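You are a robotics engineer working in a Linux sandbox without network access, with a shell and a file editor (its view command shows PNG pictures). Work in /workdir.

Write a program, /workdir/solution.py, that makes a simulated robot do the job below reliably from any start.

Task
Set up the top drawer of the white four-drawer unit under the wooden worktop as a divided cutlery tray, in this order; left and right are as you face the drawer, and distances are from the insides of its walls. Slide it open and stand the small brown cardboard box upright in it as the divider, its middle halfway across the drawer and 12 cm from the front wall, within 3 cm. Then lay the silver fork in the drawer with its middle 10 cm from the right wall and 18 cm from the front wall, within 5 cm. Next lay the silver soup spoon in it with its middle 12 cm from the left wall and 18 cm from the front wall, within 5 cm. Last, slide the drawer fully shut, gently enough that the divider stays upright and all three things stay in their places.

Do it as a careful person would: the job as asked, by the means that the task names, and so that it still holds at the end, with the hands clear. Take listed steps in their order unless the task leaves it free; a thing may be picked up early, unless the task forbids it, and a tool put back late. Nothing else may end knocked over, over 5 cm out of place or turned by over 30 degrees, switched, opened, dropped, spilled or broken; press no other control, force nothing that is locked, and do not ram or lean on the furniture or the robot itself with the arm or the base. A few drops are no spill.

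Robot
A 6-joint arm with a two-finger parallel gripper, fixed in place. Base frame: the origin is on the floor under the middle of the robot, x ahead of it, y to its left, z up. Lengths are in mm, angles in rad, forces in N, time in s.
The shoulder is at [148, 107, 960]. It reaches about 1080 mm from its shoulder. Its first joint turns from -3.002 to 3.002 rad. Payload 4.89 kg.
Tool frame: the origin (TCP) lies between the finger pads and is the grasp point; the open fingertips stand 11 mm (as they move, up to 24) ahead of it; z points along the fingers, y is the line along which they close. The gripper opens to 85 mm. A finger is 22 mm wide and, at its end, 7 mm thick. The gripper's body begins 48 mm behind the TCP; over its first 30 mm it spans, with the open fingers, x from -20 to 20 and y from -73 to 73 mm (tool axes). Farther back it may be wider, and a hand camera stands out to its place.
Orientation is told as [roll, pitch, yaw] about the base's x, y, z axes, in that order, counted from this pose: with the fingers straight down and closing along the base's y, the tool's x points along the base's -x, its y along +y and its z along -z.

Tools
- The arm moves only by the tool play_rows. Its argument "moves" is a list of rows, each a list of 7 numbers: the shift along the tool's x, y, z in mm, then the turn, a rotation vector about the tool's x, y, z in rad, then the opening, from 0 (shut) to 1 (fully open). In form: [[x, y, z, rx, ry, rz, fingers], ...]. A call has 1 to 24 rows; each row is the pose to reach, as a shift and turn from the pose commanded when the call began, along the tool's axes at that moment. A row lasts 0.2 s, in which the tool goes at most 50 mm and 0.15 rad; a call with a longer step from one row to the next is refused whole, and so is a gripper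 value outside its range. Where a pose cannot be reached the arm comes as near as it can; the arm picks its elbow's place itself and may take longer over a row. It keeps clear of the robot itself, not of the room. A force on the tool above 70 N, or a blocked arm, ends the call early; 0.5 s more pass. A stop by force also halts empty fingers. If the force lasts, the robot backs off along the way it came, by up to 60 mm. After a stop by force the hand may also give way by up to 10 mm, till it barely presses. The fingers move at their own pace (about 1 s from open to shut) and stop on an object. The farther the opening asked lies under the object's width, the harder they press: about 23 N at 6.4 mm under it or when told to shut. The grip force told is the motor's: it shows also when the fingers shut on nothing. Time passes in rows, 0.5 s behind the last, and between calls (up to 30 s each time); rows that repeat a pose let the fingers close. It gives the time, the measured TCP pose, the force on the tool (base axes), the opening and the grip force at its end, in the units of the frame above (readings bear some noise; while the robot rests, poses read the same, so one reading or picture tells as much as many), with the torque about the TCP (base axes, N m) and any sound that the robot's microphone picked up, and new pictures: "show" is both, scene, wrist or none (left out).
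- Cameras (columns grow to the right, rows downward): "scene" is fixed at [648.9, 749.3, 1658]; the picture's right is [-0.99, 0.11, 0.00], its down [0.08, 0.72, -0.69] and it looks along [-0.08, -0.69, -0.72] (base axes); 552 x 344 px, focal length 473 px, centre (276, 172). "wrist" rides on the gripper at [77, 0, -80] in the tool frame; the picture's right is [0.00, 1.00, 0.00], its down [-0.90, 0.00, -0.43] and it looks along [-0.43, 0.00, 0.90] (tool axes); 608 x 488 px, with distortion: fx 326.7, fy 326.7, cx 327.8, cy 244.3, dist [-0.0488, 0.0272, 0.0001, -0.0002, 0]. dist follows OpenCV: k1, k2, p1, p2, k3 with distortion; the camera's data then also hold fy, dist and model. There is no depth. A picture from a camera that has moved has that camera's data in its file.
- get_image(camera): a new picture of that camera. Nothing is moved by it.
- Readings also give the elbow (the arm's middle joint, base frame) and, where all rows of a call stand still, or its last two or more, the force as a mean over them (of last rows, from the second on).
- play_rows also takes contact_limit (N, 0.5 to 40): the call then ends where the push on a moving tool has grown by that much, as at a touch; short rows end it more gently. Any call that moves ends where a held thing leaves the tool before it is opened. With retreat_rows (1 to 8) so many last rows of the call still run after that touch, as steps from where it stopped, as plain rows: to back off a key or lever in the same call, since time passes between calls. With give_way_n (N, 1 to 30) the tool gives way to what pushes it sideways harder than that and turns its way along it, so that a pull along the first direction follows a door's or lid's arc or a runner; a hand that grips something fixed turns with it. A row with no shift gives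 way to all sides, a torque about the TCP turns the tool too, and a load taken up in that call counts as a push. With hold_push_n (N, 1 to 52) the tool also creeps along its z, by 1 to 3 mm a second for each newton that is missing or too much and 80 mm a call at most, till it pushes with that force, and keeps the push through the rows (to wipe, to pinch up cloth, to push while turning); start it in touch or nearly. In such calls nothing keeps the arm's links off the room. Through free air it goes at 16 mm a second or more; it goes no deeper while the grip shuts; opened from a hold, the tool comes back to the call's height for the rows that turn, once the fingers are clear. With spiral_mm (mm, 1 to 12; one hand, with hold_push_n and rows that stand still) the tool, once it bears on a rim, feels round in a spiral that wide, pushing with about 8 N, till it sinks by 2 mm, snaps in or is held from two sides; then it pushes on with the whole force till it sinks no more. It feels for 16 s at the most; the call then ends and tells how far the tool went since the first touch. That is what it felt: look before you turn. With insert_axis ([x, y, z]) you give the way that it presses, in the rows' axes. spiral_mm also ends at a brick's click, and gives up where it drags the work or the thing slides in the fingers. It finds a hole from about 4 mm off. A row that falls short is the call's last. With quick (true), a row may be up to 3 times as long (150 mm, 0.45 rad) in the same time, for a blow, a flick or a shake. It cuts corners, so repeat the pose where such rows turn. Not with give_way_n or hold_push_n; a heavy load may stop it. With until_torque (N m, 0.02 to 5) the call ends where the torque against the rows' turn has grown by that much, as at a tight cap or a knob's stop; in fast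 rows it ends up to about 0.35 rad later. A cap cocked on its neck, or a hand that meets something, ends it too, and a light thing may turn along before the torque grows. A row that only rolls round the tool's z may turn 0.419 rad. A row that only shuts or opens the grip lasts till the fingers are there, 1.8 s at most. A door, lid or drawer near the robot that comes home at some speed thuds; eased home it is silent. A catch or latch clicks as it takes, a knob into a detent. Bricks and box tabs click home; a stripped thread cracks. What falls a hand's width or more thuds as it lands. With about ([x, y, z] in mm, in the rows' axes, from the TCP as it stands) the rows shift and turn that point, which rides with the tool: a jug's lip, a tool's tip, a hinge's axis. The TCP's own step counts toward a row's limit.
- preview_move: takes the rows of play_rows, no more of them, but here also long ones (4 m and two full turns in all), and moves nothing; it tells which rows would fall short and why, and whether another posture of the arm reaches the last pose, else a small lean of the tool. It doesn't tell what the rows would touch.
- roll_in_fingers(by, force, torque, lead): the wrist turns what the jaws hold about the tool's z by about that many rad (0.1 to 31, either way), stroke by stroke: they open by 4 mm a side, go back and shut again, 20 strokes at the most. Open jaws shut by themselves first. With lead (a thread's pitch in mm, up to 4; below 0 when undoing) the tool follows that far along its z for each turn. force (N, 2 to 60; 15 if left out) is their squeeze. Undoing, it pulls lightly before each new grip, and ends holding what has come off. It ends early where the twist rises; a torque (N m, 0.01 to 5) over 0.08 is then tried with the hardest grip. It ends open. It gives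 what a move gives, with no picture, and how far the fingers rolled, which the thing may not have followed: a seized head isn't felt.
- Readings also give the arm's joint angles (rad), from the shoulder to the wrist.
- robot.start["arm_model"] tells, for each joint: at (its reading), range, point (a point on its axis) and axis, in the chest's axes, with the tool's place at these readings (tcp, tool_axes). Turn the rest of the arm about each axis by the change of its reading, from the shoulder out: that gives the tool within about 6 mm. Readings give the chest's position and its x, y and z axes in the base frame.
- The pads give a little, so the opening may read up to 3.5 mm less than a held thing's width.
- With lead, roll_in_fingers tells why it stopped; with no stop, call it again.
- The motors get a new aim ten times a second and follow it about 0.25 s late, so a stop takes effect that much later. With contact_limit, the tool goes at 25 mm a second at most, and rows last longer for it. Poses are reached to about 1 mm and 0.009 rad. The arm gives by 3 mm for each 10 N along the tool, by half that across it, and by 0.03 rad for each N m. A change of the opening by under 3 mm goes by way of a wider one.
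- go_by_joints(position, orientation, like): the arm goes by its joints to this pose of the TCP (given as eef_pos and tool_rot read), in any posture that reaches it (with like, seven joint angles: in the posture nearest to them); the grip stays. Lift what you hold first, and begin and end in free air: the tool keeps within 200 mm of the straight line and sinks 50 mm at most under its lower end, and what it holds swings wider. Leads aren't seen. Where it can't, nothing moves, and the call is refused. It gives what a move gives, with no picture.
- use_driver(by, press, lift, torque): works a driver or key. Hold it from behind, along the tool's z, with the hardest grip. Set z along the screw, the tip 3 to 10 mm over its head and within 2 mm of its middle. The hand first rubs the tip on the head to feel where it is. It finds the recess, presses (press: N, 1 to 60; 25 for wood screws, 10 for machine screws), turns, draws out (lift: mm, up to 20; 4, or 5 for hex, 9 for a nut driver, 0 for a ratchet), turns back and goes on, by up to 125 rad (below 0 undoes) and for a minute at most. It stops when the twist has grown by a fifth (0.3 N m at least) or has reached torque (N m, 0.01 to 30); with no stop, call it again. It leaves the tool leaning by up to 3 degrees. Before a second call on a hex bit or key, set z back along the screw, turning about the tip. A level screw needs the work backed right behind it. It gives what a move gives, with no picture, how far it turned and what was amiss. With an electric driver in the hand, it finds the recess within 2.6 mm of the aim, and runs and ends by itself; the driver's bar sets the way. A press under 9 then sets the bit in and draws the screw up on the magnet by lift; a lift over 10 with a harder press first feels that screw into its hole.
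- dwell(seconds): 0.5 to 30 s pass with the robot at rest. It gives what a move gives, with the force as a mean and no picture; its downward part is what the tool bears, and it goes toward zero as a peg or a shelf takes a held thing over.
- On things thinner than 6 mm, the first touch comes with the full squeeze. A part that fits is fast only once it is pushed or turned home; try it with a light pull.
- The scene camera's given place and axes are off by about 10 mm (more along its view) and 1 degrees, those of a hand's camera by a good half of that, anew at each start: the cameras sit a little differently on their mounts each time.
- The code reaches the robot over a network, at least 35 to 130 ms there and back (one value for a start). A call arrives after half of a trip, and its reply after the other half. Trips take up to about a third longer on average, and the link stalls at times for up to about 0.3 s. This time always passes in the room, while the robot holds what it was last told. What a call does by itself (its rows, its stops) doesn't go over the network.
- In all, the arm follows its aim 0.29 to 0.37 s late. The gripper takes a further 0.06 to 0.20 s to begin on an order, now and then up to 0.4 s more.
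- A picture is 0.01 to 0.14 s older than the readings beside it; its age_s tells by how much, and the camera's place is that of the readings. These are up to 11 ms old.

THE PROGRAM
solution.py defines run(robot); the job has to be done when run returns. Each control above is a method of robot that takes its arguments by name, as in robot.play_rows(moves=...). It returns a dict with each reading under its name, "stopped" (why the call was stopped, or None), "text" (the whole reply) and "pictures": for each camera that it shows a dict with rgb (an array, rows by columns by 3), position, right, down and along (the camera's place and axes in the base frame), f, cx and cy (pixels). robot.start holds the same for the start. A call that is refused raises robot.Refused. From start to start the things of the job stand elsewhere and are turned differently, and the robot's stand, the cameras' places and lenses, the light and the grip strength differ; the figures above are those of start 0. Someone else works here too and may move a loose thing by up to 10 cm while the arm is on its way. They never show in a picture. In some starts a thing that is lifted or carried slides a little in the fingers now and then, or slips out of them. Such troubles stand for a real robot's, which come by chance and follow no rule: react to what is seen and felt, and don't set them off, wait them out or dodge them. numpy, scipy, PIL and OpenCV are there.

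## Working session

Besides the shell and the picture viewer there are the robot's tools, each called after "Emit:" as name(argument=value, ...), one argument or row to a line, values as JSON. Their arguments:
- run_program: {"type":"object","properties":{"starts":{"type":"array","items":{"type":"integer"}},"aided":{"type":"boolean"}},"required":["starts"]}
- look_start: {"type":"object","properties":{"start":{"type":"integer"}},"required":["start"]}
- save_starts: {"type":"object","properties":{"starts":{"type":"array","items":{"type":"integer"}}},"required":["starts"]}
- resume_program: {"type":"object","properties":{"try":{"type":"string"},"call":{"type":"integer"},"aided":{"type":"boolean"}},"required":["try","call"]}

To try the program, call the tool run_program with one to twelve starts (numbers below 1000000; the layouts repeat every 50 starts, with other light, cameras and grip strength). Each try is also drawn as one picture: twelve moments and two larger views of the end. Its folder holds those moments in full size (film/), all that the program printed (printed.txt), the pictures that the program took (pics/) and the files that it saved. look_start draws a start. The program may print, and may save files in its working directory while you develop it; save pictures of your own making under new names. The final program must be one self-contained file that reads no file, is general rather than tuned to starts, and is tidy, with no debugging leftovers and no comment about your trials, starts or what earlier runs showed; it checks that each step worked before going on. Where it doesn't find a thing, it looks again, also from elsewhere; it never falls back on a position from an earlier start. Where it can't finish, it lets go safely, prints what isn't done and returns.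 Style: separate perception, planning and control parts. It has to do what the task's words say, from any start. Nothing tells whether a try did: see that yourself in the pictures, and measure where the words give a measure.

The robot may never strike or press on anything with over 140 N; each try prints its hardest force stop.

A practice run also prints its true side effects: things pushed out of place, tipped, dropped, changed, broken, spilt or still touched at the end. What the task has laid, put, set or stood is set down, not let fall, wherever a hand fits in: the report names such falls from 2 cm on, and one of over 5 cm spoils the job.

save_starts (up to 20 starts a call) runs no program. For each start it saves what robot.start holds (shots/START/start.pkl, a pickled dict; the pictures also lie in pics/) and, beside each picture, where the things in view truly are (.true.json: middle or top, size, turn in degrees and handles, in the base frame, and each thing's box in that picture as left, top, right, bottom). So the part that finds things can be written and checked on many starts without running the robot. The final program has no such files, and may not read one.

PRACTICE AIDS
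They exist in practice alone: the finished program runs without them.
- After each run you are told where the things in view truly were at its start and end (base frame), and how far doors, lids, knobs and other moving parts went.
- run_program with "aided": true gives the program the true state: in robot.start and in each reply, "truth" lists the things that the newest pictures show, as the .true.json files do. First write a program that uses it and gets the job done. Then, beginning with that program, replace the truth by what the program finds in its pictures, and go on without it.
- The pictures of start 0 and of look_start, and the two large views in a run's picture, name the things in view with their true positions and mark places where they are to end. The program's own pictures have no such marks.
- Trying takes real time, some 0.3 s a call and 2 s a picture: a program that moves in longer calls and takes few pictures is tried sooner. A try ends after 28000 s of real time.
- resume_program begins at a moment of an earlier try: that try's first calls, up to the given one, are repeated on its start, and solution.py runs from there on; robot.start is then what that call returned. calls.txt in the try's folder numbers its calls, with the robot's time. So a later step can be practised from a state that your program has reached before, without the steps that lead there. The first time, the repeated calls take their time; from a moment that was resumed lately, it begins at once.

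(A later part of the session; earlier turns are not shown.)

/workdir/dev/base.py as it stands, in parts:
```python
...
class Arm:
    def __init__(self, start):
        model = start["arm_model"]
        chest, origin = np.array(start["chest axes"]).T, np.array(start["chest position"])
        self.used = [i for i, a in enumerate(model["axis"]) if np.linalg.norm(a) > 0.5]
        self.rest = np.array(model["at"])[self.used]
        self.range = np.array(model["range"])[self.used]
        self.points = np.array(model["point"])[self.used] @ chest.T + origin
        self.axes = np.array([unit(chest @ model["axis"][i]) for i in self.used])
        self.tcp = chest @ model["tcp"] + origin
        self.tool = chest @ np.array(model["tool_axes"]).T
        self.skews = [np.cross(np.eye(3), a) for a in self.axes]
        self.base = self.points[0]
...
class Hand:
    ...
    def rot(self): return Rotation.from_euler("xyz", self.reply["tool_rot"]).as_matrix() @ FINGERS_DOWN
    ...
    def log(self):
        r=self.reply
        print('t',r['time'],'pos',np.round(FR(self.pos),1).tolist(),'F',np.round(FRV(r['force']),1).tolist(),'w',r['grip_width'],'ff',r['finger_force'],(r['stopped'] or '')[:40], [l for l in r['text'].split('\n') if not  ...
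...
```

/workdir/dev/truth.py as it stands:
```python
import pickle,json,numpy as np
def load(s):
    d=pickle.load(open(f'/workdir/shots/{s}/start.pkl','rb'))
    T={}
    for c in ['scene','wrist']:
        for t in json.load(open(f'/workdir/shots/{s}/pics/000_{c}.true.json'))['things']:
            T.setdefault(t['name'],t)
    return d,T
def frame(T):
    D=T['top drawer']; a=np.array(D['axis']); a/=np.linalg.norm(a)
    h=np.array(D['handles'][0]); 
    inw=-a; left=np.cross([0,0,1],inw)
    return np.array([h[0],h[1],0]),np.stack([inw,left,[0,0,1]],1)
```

```bash
cd /workdir
mkdir -p src; cat > src/a_head.py <<'E'
"""Set up the top drawer as a divided cutlery tray.

Lengths are in mm, angles in rad unless a name says degrees. All places are given in the kitchen frame, which
is found from the pictures: its origin is on the floor under the middle of the shut drawer's handle, x points
into the furniture, y to the left as one faces it, z up.
"""
from dataclasses import dataclass, replace
from itertools import product

import cv2
import numpy as np
from scipy.ndimage import map_coordinates
from scipy.optimize import least_squares, minimize
from scipy.spatial.transform import Rotation

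# ----------------------------------------------------------------------------------------------------------------
# Sizes of the furniture, the things and the hand
# ----------------------------------------------------------------------------------------------------------------

WORKTOP_Z, WORKTOP_THICKNESS, WORKTOP_EDGE_X, WORKTOP_END_Y = 910.0, 40.0, -2.0, 288.0
HANDLE_Z, HANDLE_LENGTH, HANDLE_THICKNESS, HANDLE_PITCH = 796.0, 220.0, 12.0, 144.0
PANEL_X, PANEL_THICKNESS, PANEL_TOP_Z, PANEL_WIDTH = 47.3, 18.0, 866.0, 532.0
FRONT_WALL_X, INNER_WIDTH, WALL_THICKNESS, RIM_Z, FLOOR_Z = 67.5, 448.0, 12.0, 838.0, 760.0
BOX_SIZE = np.array([88.0, 24.0, 72.0])

FULL_OPENING, FINGER_WIDTH, FINGER_THICKNESS = 85.0, 22.0, 7.0

X, Y, UP = np.eye(3)


class Trouble(Exception):
    """A step could not be done."""


# ----------------------------------------------------------------------------------------------------------------
# Geometry
# ----------------------------------------------------------------------------------------------------------------

def unit(vector):
    return np.asarray(vector, float) / np.linalg.norm(vector)


def flat(vector):
    return np.asarray(vector, float) * [1, 1, 0]


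def heading(angle):
    return np.array([np.cos(angle), np.sin(angle), 0.0])


def bearing(vector):
    return np.arctan2(vector[1], vector[0])


def wrap(angle, period=2 * np.pi):
    return (angle + period / 2) % period - period / 2


def turn(vector):
    return Rotation.from_rotvec(vector).as_matrix()


def turn_vector(matrix):
    return Rotation.from_matrix(matrix).as_rotvec()


def tool_axes(along, closing):
    """The tool's orientation with the fingers pointing along one direction and closing along another."""
    z = unit(along)
    y = unit(closing - z * (z @ closing))
    return np.stack([np.cross(y, z), y, z], 1)


def leaning(direction, pitch):
    """Fingers that point down, pitched towards a level direction; the hand camera is on the low side."""
    return tool_axes(direction * np.sin(pitch) - UP * np.cos(pitch), np.cross(UP, direction))


def grid(first, second, step):
    """The points of a map: two (direction, from, to) spans, sampled at the given step."""
    (a, *span_a), (b, *span_b) = first, second
    return np.arange(*span_a, step)[:, None, None] * a + np.arange(*span_b, step)[None, :, None] * b


class Frame:
    """A level frame, placed in the robot's base frame."""

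    def __init__(self, origin=np.zeros(3), angle=0.0):
        self.origin, self.angle, self.axes = origin, angle, turn(UP * angle)

    def local(self, points):
        return (np.asarray(points) - self.origin) @ self.axes

    def moved(self, shift, angle=0.0):
        return Frame(self.origin + self.axes @ shift, self.angle + angle)


E
cat > src/b_view.py <<'E'
# ----------------------------------------------------------------------------------------------------------------
# Perception: cameras
# ----------------------------------------------------------------------------------------------------------------

def finger_reach(opening):
    """How far the fingertips stand ahead of the TCP."""
    return float(np.interp(opening, [0, 25, 45, 65, FULL_OPENING], [24.0, 24.0, 21.6, 17.4, 11.0]))


class View:
    """A picture with its camera, placed in a frame. The mount is a correction (shift, turn) of the camera's pose."""

    def __init__(self, picture, frame, mount=np.zeros(6)):
        self.rgb = np.ascontiguousarray(picture["rgb"], np.uint8)
        given = frame.axes.T @ np.stack([picture["right"], picture["down"], picture["along"]], 1)
        self.position = frame.local(picture["position"]) + given @ mount[:3]
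        self.axes = given @ turn(mount[3:])
        self.focal = np.array([picture["f"], picture.get("fy", picture["f"])])
        self.centre = np.array([picture["cx"], picture["cy"]]) - 0.5
        self.distortion = np.array(picture.get("dist", np.zeros(5)), float)
        self.free = np.ones(self.rgb.shape[:2], np.uint8)

    def hide_fingers(self, pos, rot, opening):
        """Mark the pixels that the hand itself covers."""
        inner, tip = opening / 2, finger_reach(opening)
        parts = [([-13, 13], [inner - 2, inner + 12], [-35, tip + 2]),
                 ([-13, 13], [inner, inner + 20], [-35, tip - 16]),
                 ([-21, 21], [inner - 3, inner + 32], [-50, tip - 42]),
                 ([-21, 21], [0, 80], [-60, -47])]
        for part, side in product(parts, (1, -1)):
            corners = pos + (np.array(list(product(*part))) * [1, side, 1]) @ rot.T
            cv2.fillConvexPoly(self.free, cv2.convexHull(self.project(corners).round().astype(np.int32)), 0)

    def distort(self, xy):
        k1, k2, p1, p2, k3 = self.distortion
        x, y = xy[..., 0], xy[..., 1]
        r2 = x * x + y * y
        gain = 1 + r2 * (k1 + r2 * (k2 + r2 * k3))
        return np.stack([x * gain + 2 * p1 * x * y + p2 * (r2 + 2 * x * x),
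                         y * gain + 2 * p2 * x * y + p1 * (r2 + 2 * y * y)], -1)

    def project(self, points):
        local = (np.asarray(points) - self.position) @ self.axes
        ideal = np.clip(local[..., :2] / np.maximum(local[..., 2:], 1e-3), -2.5, 2.5)
        return self.distort(ideal) * self.focal + self.centre

    def on_level(self, pixels, height):
        """Where the rays through these pixels meet a level plane."""
        seen = (np.asarray(pixels, float) - self.centre) / self.focal
        ideal = seen.copy()
        for _ in range(8):
            ideal += seen - self.distort(ideal)
        rays = np.concatenate([ideal, np.ones_like(ideal[..., :1])], -1) @ self.axes.T
        return self.position + rays * (height - self.position[2]) / np.minimum(rays[..., 2:], -1e-3)

    def sample(self, points):
        """The colours at a map of points, and which of these points are in sight."""
        pixels = self.project(points).astype(np.float32)
        colours = cv2.remap(self.rgb, pixels, None, cv2.INTER_LINEAR, borderMode=cv2.BORDER_REPLICATE)
        return colours.astype(np.float32), cv2.remap(self.free, pixels, None, cv2.INTER_NEAREST) > 0


def warmth(rgb):
    """Near zero for white, grey and steel; high for wood and brown card."""
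    rgb = np.asarray(rgb, np.float32)
    return (rgb[..., 0] - rgb[..., 2]) / (rgb.sum(-1) + 30)


def wood_mask(rgb, seen):
    """The bright, warm parts of a picture or map, whatever its colour cast."""
    rgb = cv2.GaussianBlur(np.asarray(rgb, np.float32), (0, 0), 1.2)
    warm, lit = warmth(rgb), seen & (rgb[..., 0] > 70)
    if not lit.any():
        return lit
    return lit & (warm > np.percentile(warm[lit], 93) - 0.11)


def peak_offset(before, peak, after):
    """Where a parabola through three samples has its top, counted from the middle one."""
    return 0.5 * (before - after) / min(before - 2 * peak + after, -1e-9)


def match_grain(first, second, patch=18, search=26, spacing=20):
    """Pairs of map cells at which two (grain, usable) maps show the same piece of wood."""
    (grain_a, usable_a), (grain_b, usable_b) = first, second
    rim, pairs = patch + search, []
    for row, col in product(*(range(rim, size - rim, spacing) for size in grain_a.shape)):
        if not (usable_a[row, col] and usable_b[row, col]):
            continue
        scores = cv2.matchTemplate(grain_b[row - rim:row + rim + 1, col - rim:col + rim + 1],
                                   grain_a[row - patch:row + patch + 1, col - patch:col + patch + 1],
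                                   cv2.TM_CCOEFF_NORMED)
        i, j = np.unravel_index(scores.argmax(), scores.shape)
        if scores[i, j] > 0.6 and 0 < min(i, j) and max(i, j) < 2 * search:
            pairs.append([(row, col), (row + i - search + peak_offset(*scores[i - 1:i + 2, j]),
                                       col + j - search + peak_offset(*scores[i, j - 1:j + 2]))])
    return np.array(pairs).reshape(-1, 2, 2)


def calibrate_mount(shots, frame):
    """The correction of the hand camera's pose under which the worktop's grain coincides in all shots, or None."""
    points = grid((X, -60, 480), (Y, -450, 330), 1.0) + WORKTOP_Z * UP
    views, maps, matches = [shot.view(frame) for shot in shots], [], []
    for view in views:
        rgb, seen = view.sample(points)
        light = np.log(rgb[..., 1] + 10)
        usable = cv2.erode(wood_mask(rgb, seen).astype(np.uint8), np.ones((31, 31), np.uint8), borderValue=0)
        maps.append((cv2.GaussianBlur(light, (0, 0), 0.8) - cv2.GaussianBlur(light, (0, 0), 5), usable))
    for i, j in product(range(len(views)), repeat=2):
        cells = match_grain(maps[i], maps[j]) if i < j else []
        if len(cells) >= 6:
            places = points[0, 0] + cells @ [X, Y]
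            matches.append((i, views[i].project(places[:, 0]), j, views[j].project(places[:, 1])))
    if len(matches) < 3:
        return None

    def gaps(mount):
        fixed = [View(shot.picture, frame, mount) for shot in shots]
        apart = [(fixed[i].on_level(a, WORKTOP_Z) - fixed[j].on_level(b, WORKTOP_Z))[:, :2] for i, a, j, b in matches]
        return np.r_[np.concatenate(apart).ravel(), mount / spread]

    spread = np.repeat([10.0, 0.02], 3)
    fit = least_squares(gaps, np.zeros(6), loss="soft_l1", f_scale=0.5, x_scale=spread)
    return fit.x if np.median(np.abs(fit.fun)) < 1.2 else None


@dataclass
class Shot:
    """A picture of the hand camera, with the tool's pose (base frame) and opening at the time."""
    picture: dict
    pos: np.ndarray
    rot: np.ndarray
    opening: float

    def view(self, frame, mount=np.zeros(6)):
        view = View(self.picture, frame, mount)
        view.hide_fingers(frame.local(self.pos), frame.axes.T @ self.rot, self.opening)
        return view


E
cat > src/c_furniture.py <<'E'
# ----------------------------------------------------------------------------------------------------------------
# Perception: furniture
# ----------------------------------------------------------------------------------------------------------------

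def find_worktop(picture):
    """A rough kitchen frame from the worktop's front edge and left end in a picture from afar, or None."""
    view = View(picture, Frame())
    wood = cv2.morphologyEx(wood_mask(view.rgb, view.free > 0).astype(np.uint8), cv2.MORPH_OPEN, np.ones((5, 5)))
    outlines, _ = cv2.findContours(wood, cv2.RETR_EXTERNAL, cv2.CHAIN_APPROX_NONE)
    if not outlines:
        return None
    pixels = max(outlines, key=cv2.contourArea)[:, 0]
    outline = flat(view.on_level(pixels, WORKTOP_Z - WORKTOP_THICKNESS))
    inside = (pixels > 2).all(1) & (pixels < np.array(wood.shape[::-1]) - 3).all(1)
    edge = outline[inside & (np.linalg.norm(outline, axis=1) < 1800)]
    best = (0, 0.0, 0.0)
    for angle in np.radians(np.arange(0, 360, 0.5)):
        depth = edge @ heading(angle)
        counts = np.convolve(np.histogram(depth, np.arange(200, 1300, 4))[0], np.ones(3), "same")
        offset = 202 + 4 * counts.argmax()
        if (outline @ heading(angle) < offset - 60).mean() < 0.25:
            best = max(best, (counts.max(), angle, offset))
    count, angle, offset = best
    if count < 60:
        return None
    frame = Frame(heading(angle) * (offset - WORKTOP_EDGE_X), angle)
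    top = frame.local(view.on_level(pixels, WORKTOP_Z))
    return frame.moved(Y * (top[(top[:, 0] > -60) & (top[:, 0] < 350), 1].max() - WORKTOP_END_Y))


E
cat > dev/t4.py <<'E'
import sys,glob; sys.path.insert(0,'/workdir/dev')
exec(''.join(open(f).read() for f in sorted(glob.glob('/workdir/src/[abc]_*.py'))))
import truth
out=[]
for s in range(50):
    d,T=truth.load(s); o,R=truth.frame(T)
    f=find_worktop(d['pictures']['scene'])
    if f is None: print(s,None); continue
    e=R.T@(f.origin-o); out.append(f"{s}:({e[0]:.0f},{e[1]:.0f},{np.degrees(wrap(f.angle-bearing(R[:,0]))):.1f})")
print(' '.join(out))
E
python3 dev/t4.py
```

```text
0:(7,36,1.0) 1:(-35,43,-1.5) 2:(-11,6,-2.0) 3:(9,23,-0.5) 4:(-24,12,-0.5) 5:(-34,496,2.5) 6:(-34,-2,-1.0) 7:(11,31,0.5) 8:(23,8,0.5) 9:(-1,20,0.5) 10:(3,11,-1.0) 11:(6,35,0.5) 12:(24,3,1.0) 13:(33,268,-1.0) 14:(-4,257,0.0) 15:(-26,21,-1.0) 16:(-334,382,-20.0) 17:(5,42,0.5) 18:(18,21,1.0) 19:(-12,48,0.0) 20:(3,15,-0.5) 21:(7,26,0.5) 22:(-14,21,-1.0) 23:(6,270,0.0) 24:(-19,23,-1.0) 25:(33,250,-1.0) 26:(38,104,0.0) 27:(12,311,-0.5) 28:(-126,1316,-11.0) 29:(9,2,1.0) 30:(-5,10,-1.0) 31:(-22,-17,-2.0) 32:(6,24,0.0) 33:(-20,29,0.0) 34:(-26,-6,-0.5) 35:(28,276,-0.5) 36:(-204,666,-17.0) 37:(-22,46,-0.5) 38:(-103,917,-13.5) 39:(26,23,1.0) 40:(-8,39,0.0) 41:(-16,12,1.0) 42:(-24,4,0.5) 43:(-28,2,-2.0) 44:(14,238,-0.5) 45:(3,28,1.0) 46:(-22,12,1.5) 47:(-12,26,0.0) 48:(-19,44,-1.5) 49:(-15,180,-1.5)
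```

```bash
cd /workdir; ls; wc -l src/* dev/*; cat src/a_head.py
```

```text
dev
pics
runs
shots
solution.py
src
start0
view
   97 src/a_head.py
  140 src/b_view.py
   30 src/c_furniture.py
  132 dev/base.py
   73 dev/cam.py
   26 dev/exp1.py
   28 dev/exp2.py
   26 dev/exp3.py
   22 dev/exp4.py
   67 dev/exp5.py
   31 dev/kin.py
    1 dev/m1.npy
   12 dev/mont.py
   23 dev/reach.py
   22 dev/reach2.py
    8 dev/t1.py
   16 dev/t2.py
   21 dev/t3.py
   10 dev/t4.py
   13 dev/truth.py
  798 total
"""Set up the top drawer as a divided cutlery tray.

Lengths are in mm, angles in rad unless a name says degrees. All places are given in the kitchen frame, which
is found from the pictures: its origin is on the floor under the middle of the shut drawer's handle, x points
into the furniture, y to the left as one faces it, z up.
"""
from dataclasses import dataclass, replace
from itertools import product

import cv2
import numpy as np
from scipy.ndimage import map_coordinates
from scipy.optimize import least_squares, minimize
from scipy.spatial.transform import Rotation

# ----------------------------------------------------------------------------------------------------------------
# Sizes of the furniture, the things and the hand
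# ----------------------------------------------------------------------------------------------------------------

WORKTOP_Z, WORKTOP_THICKNESS, WORKTOP_EDGE_X, WORKTOP_END_Y = 910.0, 40.0, -2.0, 288.0
HANDLE_Z, HANDLE_LENGTH, HANDLE_THICKNESS, HANDLE_PITCH = 796.0, 220.0, 12.0, 144.0
PANEL_X, PANEL_THICKNESS, PANEL_TOP_Z, PANEL_WIDTH = 47.3, 18.0, 866.0, 532.0
FRONT_WALL_X, INNER_WIDTH, WALL_THICKNESS, RIM_Z, FLOOR_Z = 67.5, 448.0, 12.0, 838.0, 760.0
BOX_SIZE = np.array([88.0, 24.0, 72.0])

FULL_OPENING, FINGER_WIDTH, FINGER_THICKNESS = 85.0, 22.0, 7.0

X, Y, UP = np.eye(3)


class Trouble(Exception):
    """A step could not be done."""


# ----------------------------------------------------------------------------------------------------------------
# Geometry
# ----------------------------------------------------------------------------------------------------------------

def unit(vector):
    return np.asarray(vector, float) / np.linalg.norm(vector)


def flat(vector):
    return np.asarray(vector, float) * [1, 1, 0]


def heading(angle):
    return np.array([np.cos(angle), np.sin(angle), 0.0])


def bearing(vector):
    return np.arctan2(vector[1], vector[0])


def wrap(angle, period=2 * np.pi):
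    return (angle + period / 2) % period - period / 2


def turn(vector):
    return Rotation.from_rotvec(vector).as_matrix()


def turn_vector(matrix):
    return Rotation.from_matrix(matrix).as_rotvec()


def tool_axes(along, closing):
    """The tool's orientation with the fingers pointing along one direction and closing along another."""
    z = unit(along)
    y = unit(closing - z * (z @ closing))
    return np.stack([np.cross(y, z), y, z], 1)


def leaning(direction, pitch):
    """Fingers that point down, pitched towards a level direction; the hand camera is on the low side."""
    return tool_axes(direction * np.sin(pitch) - UP * np.cos(pitch), np.cross(UP, direction))


def grid(first, second, step):
    """The points of a map: two (direction, from, to) spans, sampled at the given step."""
    (a, *span_a), (b, *span_b) = first, second
    return np.arange(*span_a, step)[:, None, None] * a + np.arange(*span_b, step)[None, :, None] * b


class Frame:
    """A level frame, placed in the robot's base frame."""

    def __init__(self, origin=np.zeros(3), angle=0.0):
        self.origin, self.angle, self.axes = origin, angle, turn(UP * angle)

    def local(self, points):
        return (np.asarray(points) - self.origin) @ self.axes

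    def moved(self, shift, angle=0.0):
        return Frame(self.origin + self.axes @ shift, self.angle + angle)
```

```bash
cd /workdir; cat src/b_view.py src/c_furniture.py; cat dev/t4.py dev/truth.py dev/mont.py
```

```text
# ----------------------------------------------------------------------------------------------------------------
# Perception: cameras
# ----------------------------------------------------------------------------------------------------------------

def finger_reach(opening):
    """How far the fingertips stand ahead of the TCP."""
    return float(np.interp(opening, [0, 25, 45, 65, FULL_OPENING], [24.0, 24.0, 21.6, 17.4, 11.0]))


class View:
    """A picture with its camera, placed in a frame. The mount is a correction (shift, turn) of the camera's pose."""

    def __init__(self, picture, frame, mount=np.zeros(6)):
        self.rgb = np.ascontiguousarray(picture["rgb"], np.uint8)
        given = frame.axes.T @ np.stack([picture["right"], picture["down"], picture["along"]], 1)
        self.position = frame.local(picture["position"]) + given @ mount[:3]
        self.axes = given @ turn(mount[3:])
        self.focal = np.array([picture["f"], picture.get("fy", picture["f"])])
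        self.centre = np.array([picture["cx"], picture["cy"]]) - 0.5
        self.distortion = np.array(picture.get("dist", np.zeros(5)), float)
        self.free = np.ones(self.rgb.shape[:2], np.uint8)

    def hide_fingers(self, pos, rot, opening):
        """Mark the pixels that the hand itself covers."""
        inner, tip = opening / 2, finger_reach(opening)
        parts = [([-13, 13], [inner - 2, inner + 12], [-35, tip + 2]),
                 ([-13, 13], [inner, inner + 20], [-35, tip - 16]),
                 ([-21, 21], [inner - 3, inner + 32], [-50, tip - 42]),
                 ([-21, 21], [0, 80], [-60, -47])]
        for part, side in product(parts, (1, -1)):
            corners = pos + (np.array(list(product(*part))) * [1, side, 1]) @ rot.T
            cv2.fillConvexPoly(self.free, cv2.convexHull(self.project(corners).round().astype(np.int32)), 0)

    def distort(self, xy):
        k1, k2, p1, p2, k3 = self.distortion
        x, y = xy[..., 0], xy[..., 1]
        r2 = x * x + y * y
        gain = 1 + r2 * (k1 + r2 * (k2 + r2 * k3))
        return np.stack([x * gain + 2 * p1 * x * y + p2 * (r2 + 2 * x * x),
                         y * gain + 2 * p2 * x * y + p1 * (r2 + 2 * y * y)], -1)

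    def project(self, points):
        local = (np.asarray(points) - self.position) @ self.axes
        ideal = np.clip(local[..., :2] / np.maximum(local[..., 2:], 1e-3), -2.5, 2.5)
        return self.distort(ideal) * self.focal + self.centre

    def on_level(self, pixels, height):
        """Where the rays through these pixels meet a level plane."""
        seen = (np.asarray(pixels, float) - self.centre) / self.focal
        ideal = seen.copy()
        for _ in range(8):
            ideal += seen - self.distort(ideal)
        rays = np.concatenate([ideal, np.ones_like(ideal[..., :1])], -1) @ self.axes.T
        return self.position + rays * (height - self.position[2]) / np.minimum(rays[..., 2:], -1e-3)

    def sample(self, points):
        """The colours at a map of points, and which of these points are in sight."""
        pixels = self.project(points).astype(np.float32)
        colours = cv2.remap(self.rgb, pixels, None, cv2.INTER_LINEAR, borderMode=cv2.BORDER_REPLICATE)
        return colours.astype(np.float32), cv2.remap(self.free, pixels, None, cv2.INTER_NEAREST) > 0


def warmth(rgb):
    """Near zero for white, grey and steel; high for wood and brown card."""
    rgb = np.asarray(rgb, np.float32)
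    return (rgb[..., 0] - rgb[..., 2]) / (rgb.sum(-1) + 30)


def wood_mask(rgb, seen):
    """The bright, warm parts of a picture or map, whatever its colour cast."""
    rgb = cv2.GaussianBlur(np.asarray(rgb, np.float32), (0, 0), 1.2)
    warm, lit = warmth(rgb), seen & (rgb[..., 0] > 70)
    if not lit.any():
        return lit
    return lit & (warm > np.percentile(warm[lit], 93) - 0.11)


def peak_offset(before, peak, after):
    """Where a parabola through three samples has its top, counted from the middle one."""
    return 0.5 * (before - after) / min(before - 2 * peak + after, -1e-9)


def match_grain(first, second, patch=18, search=26, spacing=20):
    """Pairs of map cells at which two (grain, usable) maps show the same piece of wood."""
    (grain_a, usable_a), (grain_b, usable_b) = first, second
    rim, pairs = patch + search, []
    for row, col in product(*(range(rim, size - rim, spacing) for size in grain_a.shape)):
        if not (usable_a[row, col] and usable_b[row, col]):
            continue
        scores = cv2.matchTemplate(grain_b[row - rim:row + rim + 1, col - rim:col + rim + 1],
                                   grain_a[row - patch:row + patch + 1, col - patch:col + patch + 1],
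                                   cv2.TM_CCOEFF_NORMED)
        i, j = np.unravel_index(scores.argmax(), scores.shape)
        if scores[i, j] > 0.6 and 0 < min(i, j) and max(i, j) < 2 * search:
            pairs.append([(row, col), (row + i - search + peak_offset(*scores[i - 1:i + 2, j]),
                                       col + j - search + peak_offset(*scores[i, j - 1:j + 2]))])
    return np.array(pairs).reshape(-1, 2, 2)


def calibrate_mount(shots, frame):
    """The correction of the hand camera's pose under which the worktop's grain coincides in all shots, or None."""
    points = grid((X, -60, 480), (Y, -450, 330), 1.0) + WORKTOP_Z * UP
    views, maps, matches = [shot.view(frame) for shot in shots], [], []
    for view in views:
        rgb, seen = view.sample(points)
        light = np.log(rgb[..., 1] + 10)
        usable = cv2.erode(wood_mask(rgb, seen).astype(np.uint8), np.ones((31, 31), np.uint8), borderValue=0)
        maps.append((cv2.GaussianBlur(light, (0, 0), 0.8) - cv2.GaussianBlur(light, (0, 0), 5), usable))
    for i, j in product(range(len(views)), repeat=2):
        cells = match_grain(maps[i], maps[j]) if i < j else []
        if len(cells) >= 6:
            places = points[0, 0] + cells @ [X, Y]
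            matches.append((i, views[i].project(places[:, 0]), j, views[j].project(places[:, 1])))
    if len(matches) < 3:
        return None

    def gaps(mount):
        fixed = [View(shot.picture, frame, mount) for shot in shots]
        apart = [(fixed[i].on_level(a, WORKTOP_Z) - fixed[j].on_level(b, WORKTOP_Z))[:, :2] for i, a, j, b in matches]
        return np.r_[np.concatenate(apart).ravel(), mount / spread]

    spread = np.repeat([10.0, 0.02], 3)
    fit = least_squares(gaps, np.zeros(6), loss="soft_l1", f_scale=0.5, x_scale=spread)
    return fit.x if np.median(np.abs(fit.fun)) < 1.2 else None


@dataclass
class Shot:
    """A picture of the hand camera, with the tool's pose (base frame) and opening at the time."""
    picture: dict
    pos: np.ndarray
    rot: np.ndarray
    opening: float

    def view(self, frame, mount=np.zeros(6)):
        view = View(self.picture, frame, mount)
        view.hide_fingers(frame.local(self.pos), frame.axes.T @ self.rot, self.opening)
        return view


# ----------------------------------------------------------------------------------------------------------------
# Perception: furniture
# ----------------------------------------------------------------------------------------------------------------

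def find_worktop(picture):
    """A rough kitchen frame from the worktop's front edge and left end in a picture from afar, or None."""
    view = View(picture, Frame())
    wood = cv2.morphologyEx(wood_mask(view.rgb, view.free > 0).astype(np.uint8), cv2.MORPH_OPEN, np.ones((5, 5)))
    outlines, _ = cv2.findContours(wood, cv2.RETR_EXTERNAL, cv2.CHAIN_APPROX_NONE)
    if not outlines:
        return None
    pixels = max(outlines, key=cv2.contourArea)[:, 0]
    outline = flat(view.on_level(pixels, WORKTOP_Z - WORKTOP_THICKNESS))
    inside = (pixels > 2).all(1) & (pixels < np.array(wood.shape[::-1]) - 3).all(1)
    edge = outline[inside & (np.linalg.norm(outline, axis=1) < 1800)]
    best = (0, 0.0, 0.0)
    for angle in np.radians(np.arange(0, 360, 0.5)):
        depth = edge @ heading(angle)
        counts = np.convolve(np.histogram(depth, np.arange(200, 1300, 4))[0], np.ones(3), "same")
        offset = 202 + 4 * counts.argmax()
        if (outline @ heading(angle) < offset - 60).mean() < 0.25:
            best = max(best, (counts.max(), angle, offset))
    count, angle, offset = best
    if count < 60:
        return None
    frame = Frame(heading(angle) * (offset - WORKTOP_EDGE_X), angle)
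    top = frame.local(view.on_level(pixels, WORKTOP_Z))
    return frame.moved(Y * (top[(top[:, 0] > -60) & (top[:, 0] < 350), 1].max() - WORKTOP_END_Y))


import sys,glob; sys.path.insert(0,'/workdir/dev')
exec(''.join(open(f).read() for f in sorted(glob.glob('/workdir/src/[abc]_*.py'))))
import truth
out=[]
for s in range(50):
    d,T=truth.load(s); o,R=truth.frame(T)
    f=find_worktop(d['pictures']['scene'])
    if f is None: print(s,None); continue
    e=R.T@(f.origin-o); out.append(f"{s}:({e[0]:.0f},{e[1]:.0f},{np.degrees(wrap(f.angle-bearing(R[:,0]))):.1f})")
print(' '.join(out))
import pickle,json,numpy as np
def load(s):
    d=pickle.load(open(f'/workdir/shots/{s}/start.pkl','rb'))
    T={}
    for c in ['scene','wrist']:
        for t in json.load(open(f'/workdir/shots/{s}/pics/000_{c}.true.json'))['things']:
            T.setdefault(t['name'],t)
    return d,T
def frame(T):
    D=T['top drawer']; a=np.array(D['axis']); a/=np.linalg.norm(a)
    h=np.array(D['handles'][0]); 
    inw=-a; left=np.cross([0,0,1],inw)
    return np.array([h[0],h[1],0]),np.stack([inw,left,[0,0,1]],1)
import sys,cv2,numpy as np
def mont(ims,cols,out,scale=1.0,labels=None):
    ims=[cv2.resize(i,None,fx=scale,fy=scale,interpolation=cv2.INTER_AREA if scale<1 else cv2.INTER_CUBIC) for i in ims]
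    h=max(i.shape[0] for i in ims); w=max(i.shape[1] for i in ims)
    rows=(len(ims)+cols-1)//cols
    M=np.zeros((rows*h,cols*w,3),np.uint8)
    for k,i in enumerate(ims):
        if i.ndim==2: i=cv2.cvtColor(i,cv2.COLOR_GRAY2BGR)
        i=i.copy()
        if labels is not None: cv2.putText(i,str(labels[k]),(4,16),0,0.55,(0,0,255),2)
        M[k//cols*h:k//cols*h+i.shape[0],k%cols*w:k%cols*w+i.shape[1]]=i
    cv2.imwrite(out,M)
```

```bash
cd /workdir; cat dev/base.py dev/exp5.py; cat dev/reach2.py
```

```text
import numpy as np, cv2, pickle
from scipy.spatial.transform import Rotation

UP = np.array([0.0, 0.0, 1.0])
FINGERS_DOWN = np.diag([-1.0, 1.0, -1.0])

def unit(v):
    v = np.asarray(v, float)
    return v / np.linalg.norm(v)

def turn(vector):
    return Rotation.from_rotvec(vector).as_matrix()

def turn_vector(matrix):
    return Rotation.from_matrix(matrix).as_rotvec()

def tool_axes(along, closing):
    z = unit(along)
    y = unit(closing - z * (z @ closing))
    return np.stack([np.cross(y, z), y, z], 1)

class Arm:
    def __init__(self, start):
        model = start["arm_model"]
        chest, origin = np.array(start["chest axes"]).T, np.array(start["chest position"])
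        self.used = [i for i, a in enumerate(model["axis"]) if np.linalg.norm(a) > 0.5]
        self.rest = np.array(model["at"])[self.used]
        self.range = np.array(model["range"])[self.used]
        self.points = np.array(model["point"])[self.used] @ chest.T + origin
        self.axes = np.array([unit(chest @ model["axis"][i]) for i in self.used])
        self.tcp = chest @ model["tcp"] + origin
        self.tool = chest @ np.array(model["tool_axes"]).T
        self.skews = [np.cross(np.eye(3), a) for a in self.axes]
        self.base = self.points[0]
    def forward(self, joints):
        rot, shift, points, axes = np.eye(3), np.zeros(3), [], []
        for point, axis, skew, angle in zip(self.points, self.axes, self.skews, joints - self.rest):
            points.append(rot @ point + shift)
            axes.append(rot @ axis)
            step = np.eye(3) + np.sin(angle) * skew + (1 - np.cos(angle)) * skew @ skew
            shift = shift + rot @ (point - step @ point)
            rot = rot @ step
        return rot @ self.tcp + shift, rot @ self.tool, np.array(points), np.array(axes)
    def solve(self, pos, rot, seed=None):
        if seed is None:
            out = pos - self.base
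            seed = np.array([np.arctan2(out[1], out[0]) - 0.2, 0.3, 1.3, 1.6, np.pi / 2, 0.0])
            seed[5] = turn_vector(self.forward(seed)[1].T @ rot)[2]
        joints = np.array(seed, float)
        for _ in range(60):
            at, axes_at, points, axes = self.forward(joints)
            error = np.r_[(pos - at) / 300, turn_vector(rot @ axes_at.T)]
            if np.linalg.norm(error) < 1e-3:
                joints[5] = (joints[5] + np.pi) % (2 * np.pi) - np.pi
                return joints if abs(joints[5]) < self.range[5, 1] - 0.03 else None
            jacobian = np.r_[np.cross(axes, at - points).T / 300, axes.T]
            step = np.linalg.solve(jacobian.T @ jacobian + 1e-3 * np.eye(6), jacobian.T @ error)
            joints += step * min(1, 0.4 / np.abs(step).max())
            joints[:5] = np.clip(joints[:5], self.range[:5, 0] + 0.03, self.range[:5, 1] - 0.03)
            joints[2] = max(joints[2], 0.15)
        return None

class Hand:
    def __init__(self, robot):
        self.robot, self.arm = robot, Arm(robot.start)
        self.reply = robot.start
        self.opening = min(1.0, robot.start["grip_width"] / 85)
        self.shots=[]
    @property
    def pos(self): return np.array(self.reply["eef_pos"])
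    @property
    def rot(self): return Rotation.from_euler("xyz", self.reply["tool_rot"]).as_matrix() @ FINGERS_DOWN
    @property
    def joints(self): return np.array(self.reply["joint angles"])[self.arm.used]
    def play(self, poses, **options):
        for k in range(0, len(poses), 24):
            pos, rot = self.pos, self.rot
            rows = [[*map(float, rot.T @ (p - pos)), *map(float, turn_vector(rot.T @ r)), float(self.opening)] for p, r in poses[k:k + 24]]
            self.reply = self.robot.play_rows(moves=rows, **options)
            self.log()
            if self.reply["stopped"]:
                return self.reply["stopped"]
    def log(self):
        r=self.reply
        print('t',r['time'],'pos',np.round(FR(self.pos),1).tolist(),'F',np.round(FRV(r['force']),1).tolist(),'w',r['grip_width'],'ff',r['finger_force'],(r['stopped'] or '')[:40], [l for l in r['text'].split('\n') if not l.startswith(('time','eef','tool_rot','force:','moment','grip_w','finger_f','joint','elbow','chest','pictures','mean f','stopped'))] or '')
    def line(self, pos, rot=None, step=40, spin=0.13, **options):
        p0, r0 = self.pos, self.rot
        rot = r0 if rot is None else rot
        v = turn_vector(r0.T @ rot)
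        n = max(1,int(np.ceil(max(np.linalg.norm(pos - p0) / step, np.linalg.norm(v) / spin))))
        return self.play([(p0 + (pos - p0) * t, r0 @ turn(v * t)) for t in np.arange(1, n + 1) / n], **options)
    def travel(self, pos, rot, step=40):
        p0, r0, q0 = self.pos, self.rot, self.joints
        q1 = self.arm.solve(pos, rot)
        assert q1 is not None, 'unreachable'
        dense = [(p0 + (pos - p0) * t, self.arm.forward(q0 + (q1 - q0) * t)[1]) for t in np.linspace(0, 1, 101)]
        cost = np.r_[0, np.cumsum([max(np.linalg.norm(b[0] - a[0]) / step, np.linalg.norm(turn_vector(a[1].T @ b[1])) / 0.12) for a, b in zip(dense, dense[1:])])]
        n = max(1,int(np.ceil(cost[-1])))
        ts = np.interp(np.arange(1, n + 1) / n * cost[-1], cost, np.linspace(0, 1, 101))
        poses = [(p0 + (pos - p0) * t, self.arm.forward(q0 + (q1 - q0) * t)[1]) for t in ts]
        poses[-1] = (pos, rot)
        return self.play(poses)
    def grip(self, width):
        self.opening = width / 85
        return self.play([(self.pos, self.rot)])
    def look(self, cam='wrist', name=None):
        r = self.robot.get_image(camera=cam)
        pic = r['pictures'][cam]
        self.shots.append(dict(name=name,cam=cam,pic=pic,pos=self.pos,rot=self.rot,truth=r.get('truth'),width=self.reply['grip_width']))
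        pickle.dump(dict(shots=self.shots,O=O,RF=RF),open('shots.pkl','wb'))
        return r
ARM_START=None
O=np.zeros(3);RF=np.eye(3)
def FR(p): return RF.T@(np.array(p)-O)
def FRV(v): return RF.T@np.array(v)
def W(x,y,z): return O+RF@np.array([x,y,z],float)
def WV(x,y,z): return RF@np.array([x,y,z],float)
def set_frame(truth):
    global O,RF
    things=truth['things'] if isinstance(truth,dict) else truth
    D=[t for t in things if t['name']=='top drawer'][0]
    a=-unit(D['axis']); O=np.array([*D['handles'][0][:2],0.])+a*D['now']; RF=np.stack([a,np.cross(UP,a),UP],1)
def pitched(deg,yaw=0):
    t=np.radians(deg); c,s=np.cos(np.radians(yaw)),np.sin(np.radians(yaw))
    return tool_axes(WV(np.sin(t)*c,np.sin(t)*s,-np.cos(t)),WV(-s,c,0))

def show_truth(r):
    for t in r['truth']:
        if 'drawer' in t['name']:
            if t['name']=='top drawer': print('   drawer',t['now'])
        elif 'yaw' in t and 'kettle' not in t['name']: print('  ',t['name'],np.round(FR(t['centre'])).tolist(),round((t['yaw']-np.degrees(np.arctan2(RF[1,0],RF[0,0]))+180)%360-180),'tilt',t['tilt'],t['foot_top_z'])
def thing(r,name): return [t for t in r['truth'] if t['name']==name][0]
def leaning(u,pitch,roll,out,sign):
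    u=u if u@out>0 else -u
    n=np.cross(UP,u); n=n if n@out>0 else -n
    p,r=np.radians(pitch),np.radians(roll)
    y=n*np.cos(r)+UP*np.sin(r); d=n*np.sin(r)-UP*np.cos(r)
    return tool_axes(d*np.cos(p)+u*np.sin(p),sign*y)
def info(h,name):
    r=h.look(); t=thing(r,name); show_truth(dict(truth=[t]))
    c=np.array(t['centre']); u=np.array([np.cos(np.radians(t['yaw'])),np.sin(np.radians(t['yaw'])),0])
    out=(c-h.arm.base)*[1,1,0]; print('   r',round(np.linalg.norm(out)),'ang',round(np.degrees(np.arccos(abs(u@unit(out))))))
    return c,u,unit(out)
def low(R,w):
    return max(-(R@[sx*11,sy*(w/2+7),24 if w<30 else 21 if w<50 else 18])[2] for sx in (1,-1) for sy in (1,-1))
def run(robot):
    set_frame(robot.start['truth'])
    h=Hand(robot)
    h.travel(W(-150,-120,1130),pitched(15))
    c,u,out=info(h,'stock cube box')
    g=c+UP*20
    for roll in range(0,50,5):
        o=[(abs(q[5]),R) for s in (1,-1) for R in [leaning(u,0,roll,out,s)] for q in [h.arm.solve(g,R)] if q is not None and h.arm.solve(g-R[:,2]*60,R) is not None]
        if o: break
    R=min(o,key=lambda a:a[0])[1]; print('BOX roll',roll)
    h.grip(70); h.travel(g-R[:,2]*90,R); h.line(g,contact_limit=3); info(h,'stock cube box'); h.grip(0); info(h,'stock cube box'); h.look('scene')
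    h.line(h.pos+UP*25-out*25,step=12); info(h,'stock cube box')
    Rv=tool_axes(-UP,R[:,1]); p=W(30,-200,1020)
    for k in range(20):
        if h.arm.solve(p,Rv) is not None: break
        p=p-out*20
    h.travel(p,Rv); info(h,'stock cube box')
    h.travel(W(-250,-400,1020),Rv); h.grip(85)
    for name in ('fork','soup spoon'):
        h.travel(W(-150,-120,1130),pitched(15))
        c,u,out=info(h,name)
        if np.linalg.norm((c-h.arm.base)[:2])>985:
            n=np.cross(UP,u); n=n if n@out>0 else -n
            done=False
            for th in range(30,56,5):
                for s in (1,-1):
                    R=tool_axes(n*np.sin(np.radians(th))-UP*np.cos(np.radians(th)),s*u)
                    if R[2,0]<0 and th>40: continue
                    corner=R@[-11*np.sign(R[2,0]),0,21]
                    p=c+n*(12+12*np.tan(np.radians(th))); p[2]=911; p=p-corner
                    if h.arm.solve(p-UP*5,R) is not None and h.arm.solve(p-R[:,2]*40+UP*15,R) is not None: done=True; break
                if done: break
            print('RAKE',done,th,s)
            if not done: continue
            h.grip(50); h.travel(p-R[:,2]*90+UP*25,R); h.line(p-R[:,2]*40+UP*15); h.line(p+UP*8); h.line(p-UP*5,contact_limit=2.5); h.line(h.pos+UP*2)
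            h.look('scene'); info(h,name)
            d=min(120,FR(c)[0]-50)
            h.line(h.pos-n*d,step=10); info(h,name); h.line(h.pos+n*15); h.line(h.pos+UP*80-R[:,2]*20); c,u,out=info(h,name)
        for roll in (15,20,25,30,35,40):
            o=[(abs(q[5]-h.joints[5]),R) for s in (1,-1) for R in [leaning(u,0,roll,out,s)] for q in [h.arm.solve(c+UP*15-R[:,2]*10,R)] if q is not None]
            if not o: continue
            R=min(o,key=lambda a:a[0])[1]; w=24
            g=c.copy(); g[2]=915; g=g-R[:,2]*20; g[2]=910+low(R,w)
            print('ROLL',roll)
            h.grip(w); h.travel(g-R[:,2]*50+UP*5,R); h.line(g+UP*8); h.line(g-UP*5,contact_limit=2.5)
            p0=h.pos+UP*0.5; rows=[]
            for ww in np.linspace(w,6,7)[1:]:
                rows+=[[*(h.rot.T@(p0-h.pos-UP*(low(R,w)-low(R,ww)))),0,0,0,ww/85]]
            h.reply=robot.play_rows(moves=[list(map(float,r)) for r in rows]); h.log(); h.opening=6/85
            h.grip(0); z0=h.pos[2]
            h.line(h.pos+UP*25-out*10,step=12); info(h,name)
            Rv=leaning(u,0,15,out,1); Rv=Rv if Rv[:,1]@R[:,1]>0 else leaning(u,0,15,out,-1)
            h.line(h.pos,Rv); info(h,name)
            h.line(h.pos-UP*40,contact_limit=2.5); h.line(h.pos+UP*2); h.grip(22); h.line(h.pos-h.rot[:,2]*70); c,u,out=info(h,name)
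import sys; sys.path.insert(0,'/workdir/dev')
from truth import *; from base import *
for s in range(50):
    d,T=load(s); A=Arm(d); out=[]
    for n in ['fork','soup spoon']:
        t=T[n]; c=np.array(t['centre']); yaw=np.radians(t['yaw']); u=np.array([np.cos(yaw),np.sin(yaw),0])
        c[2]=911
        rad=(c-A.base)*[1,1,0]; r=np.linalg.norm(rad); rad/=r
        if u@rad<0:u=-u
        ang=np.degrees(np.arccos(u@rad)); sg=np.sign(np.cross(u,rad)[2])
        if r<900: continue
        res=[]
        for maxp in (25,35,45,52):
            best=None
            for mis in list(range(0,int(ang)+5,5)):
                v=turn(UP*sg*np.radians(mis))@u; p=np.radians(maxp)
                R=tool_axes(v*np.sin(p)-UP*np.cos(p),np.cross(UP,v))
                g=c-R@[11,0,24]+v*0
                if A.solve(g,R) is not None: best=mis;break
            res.append(best)
        if res[0]!=0: out.append(f'{n[:5]} r={r:4.0f} ang={ang:2.0f} {res}')
    if out: print(s,' | '.join(out))
```

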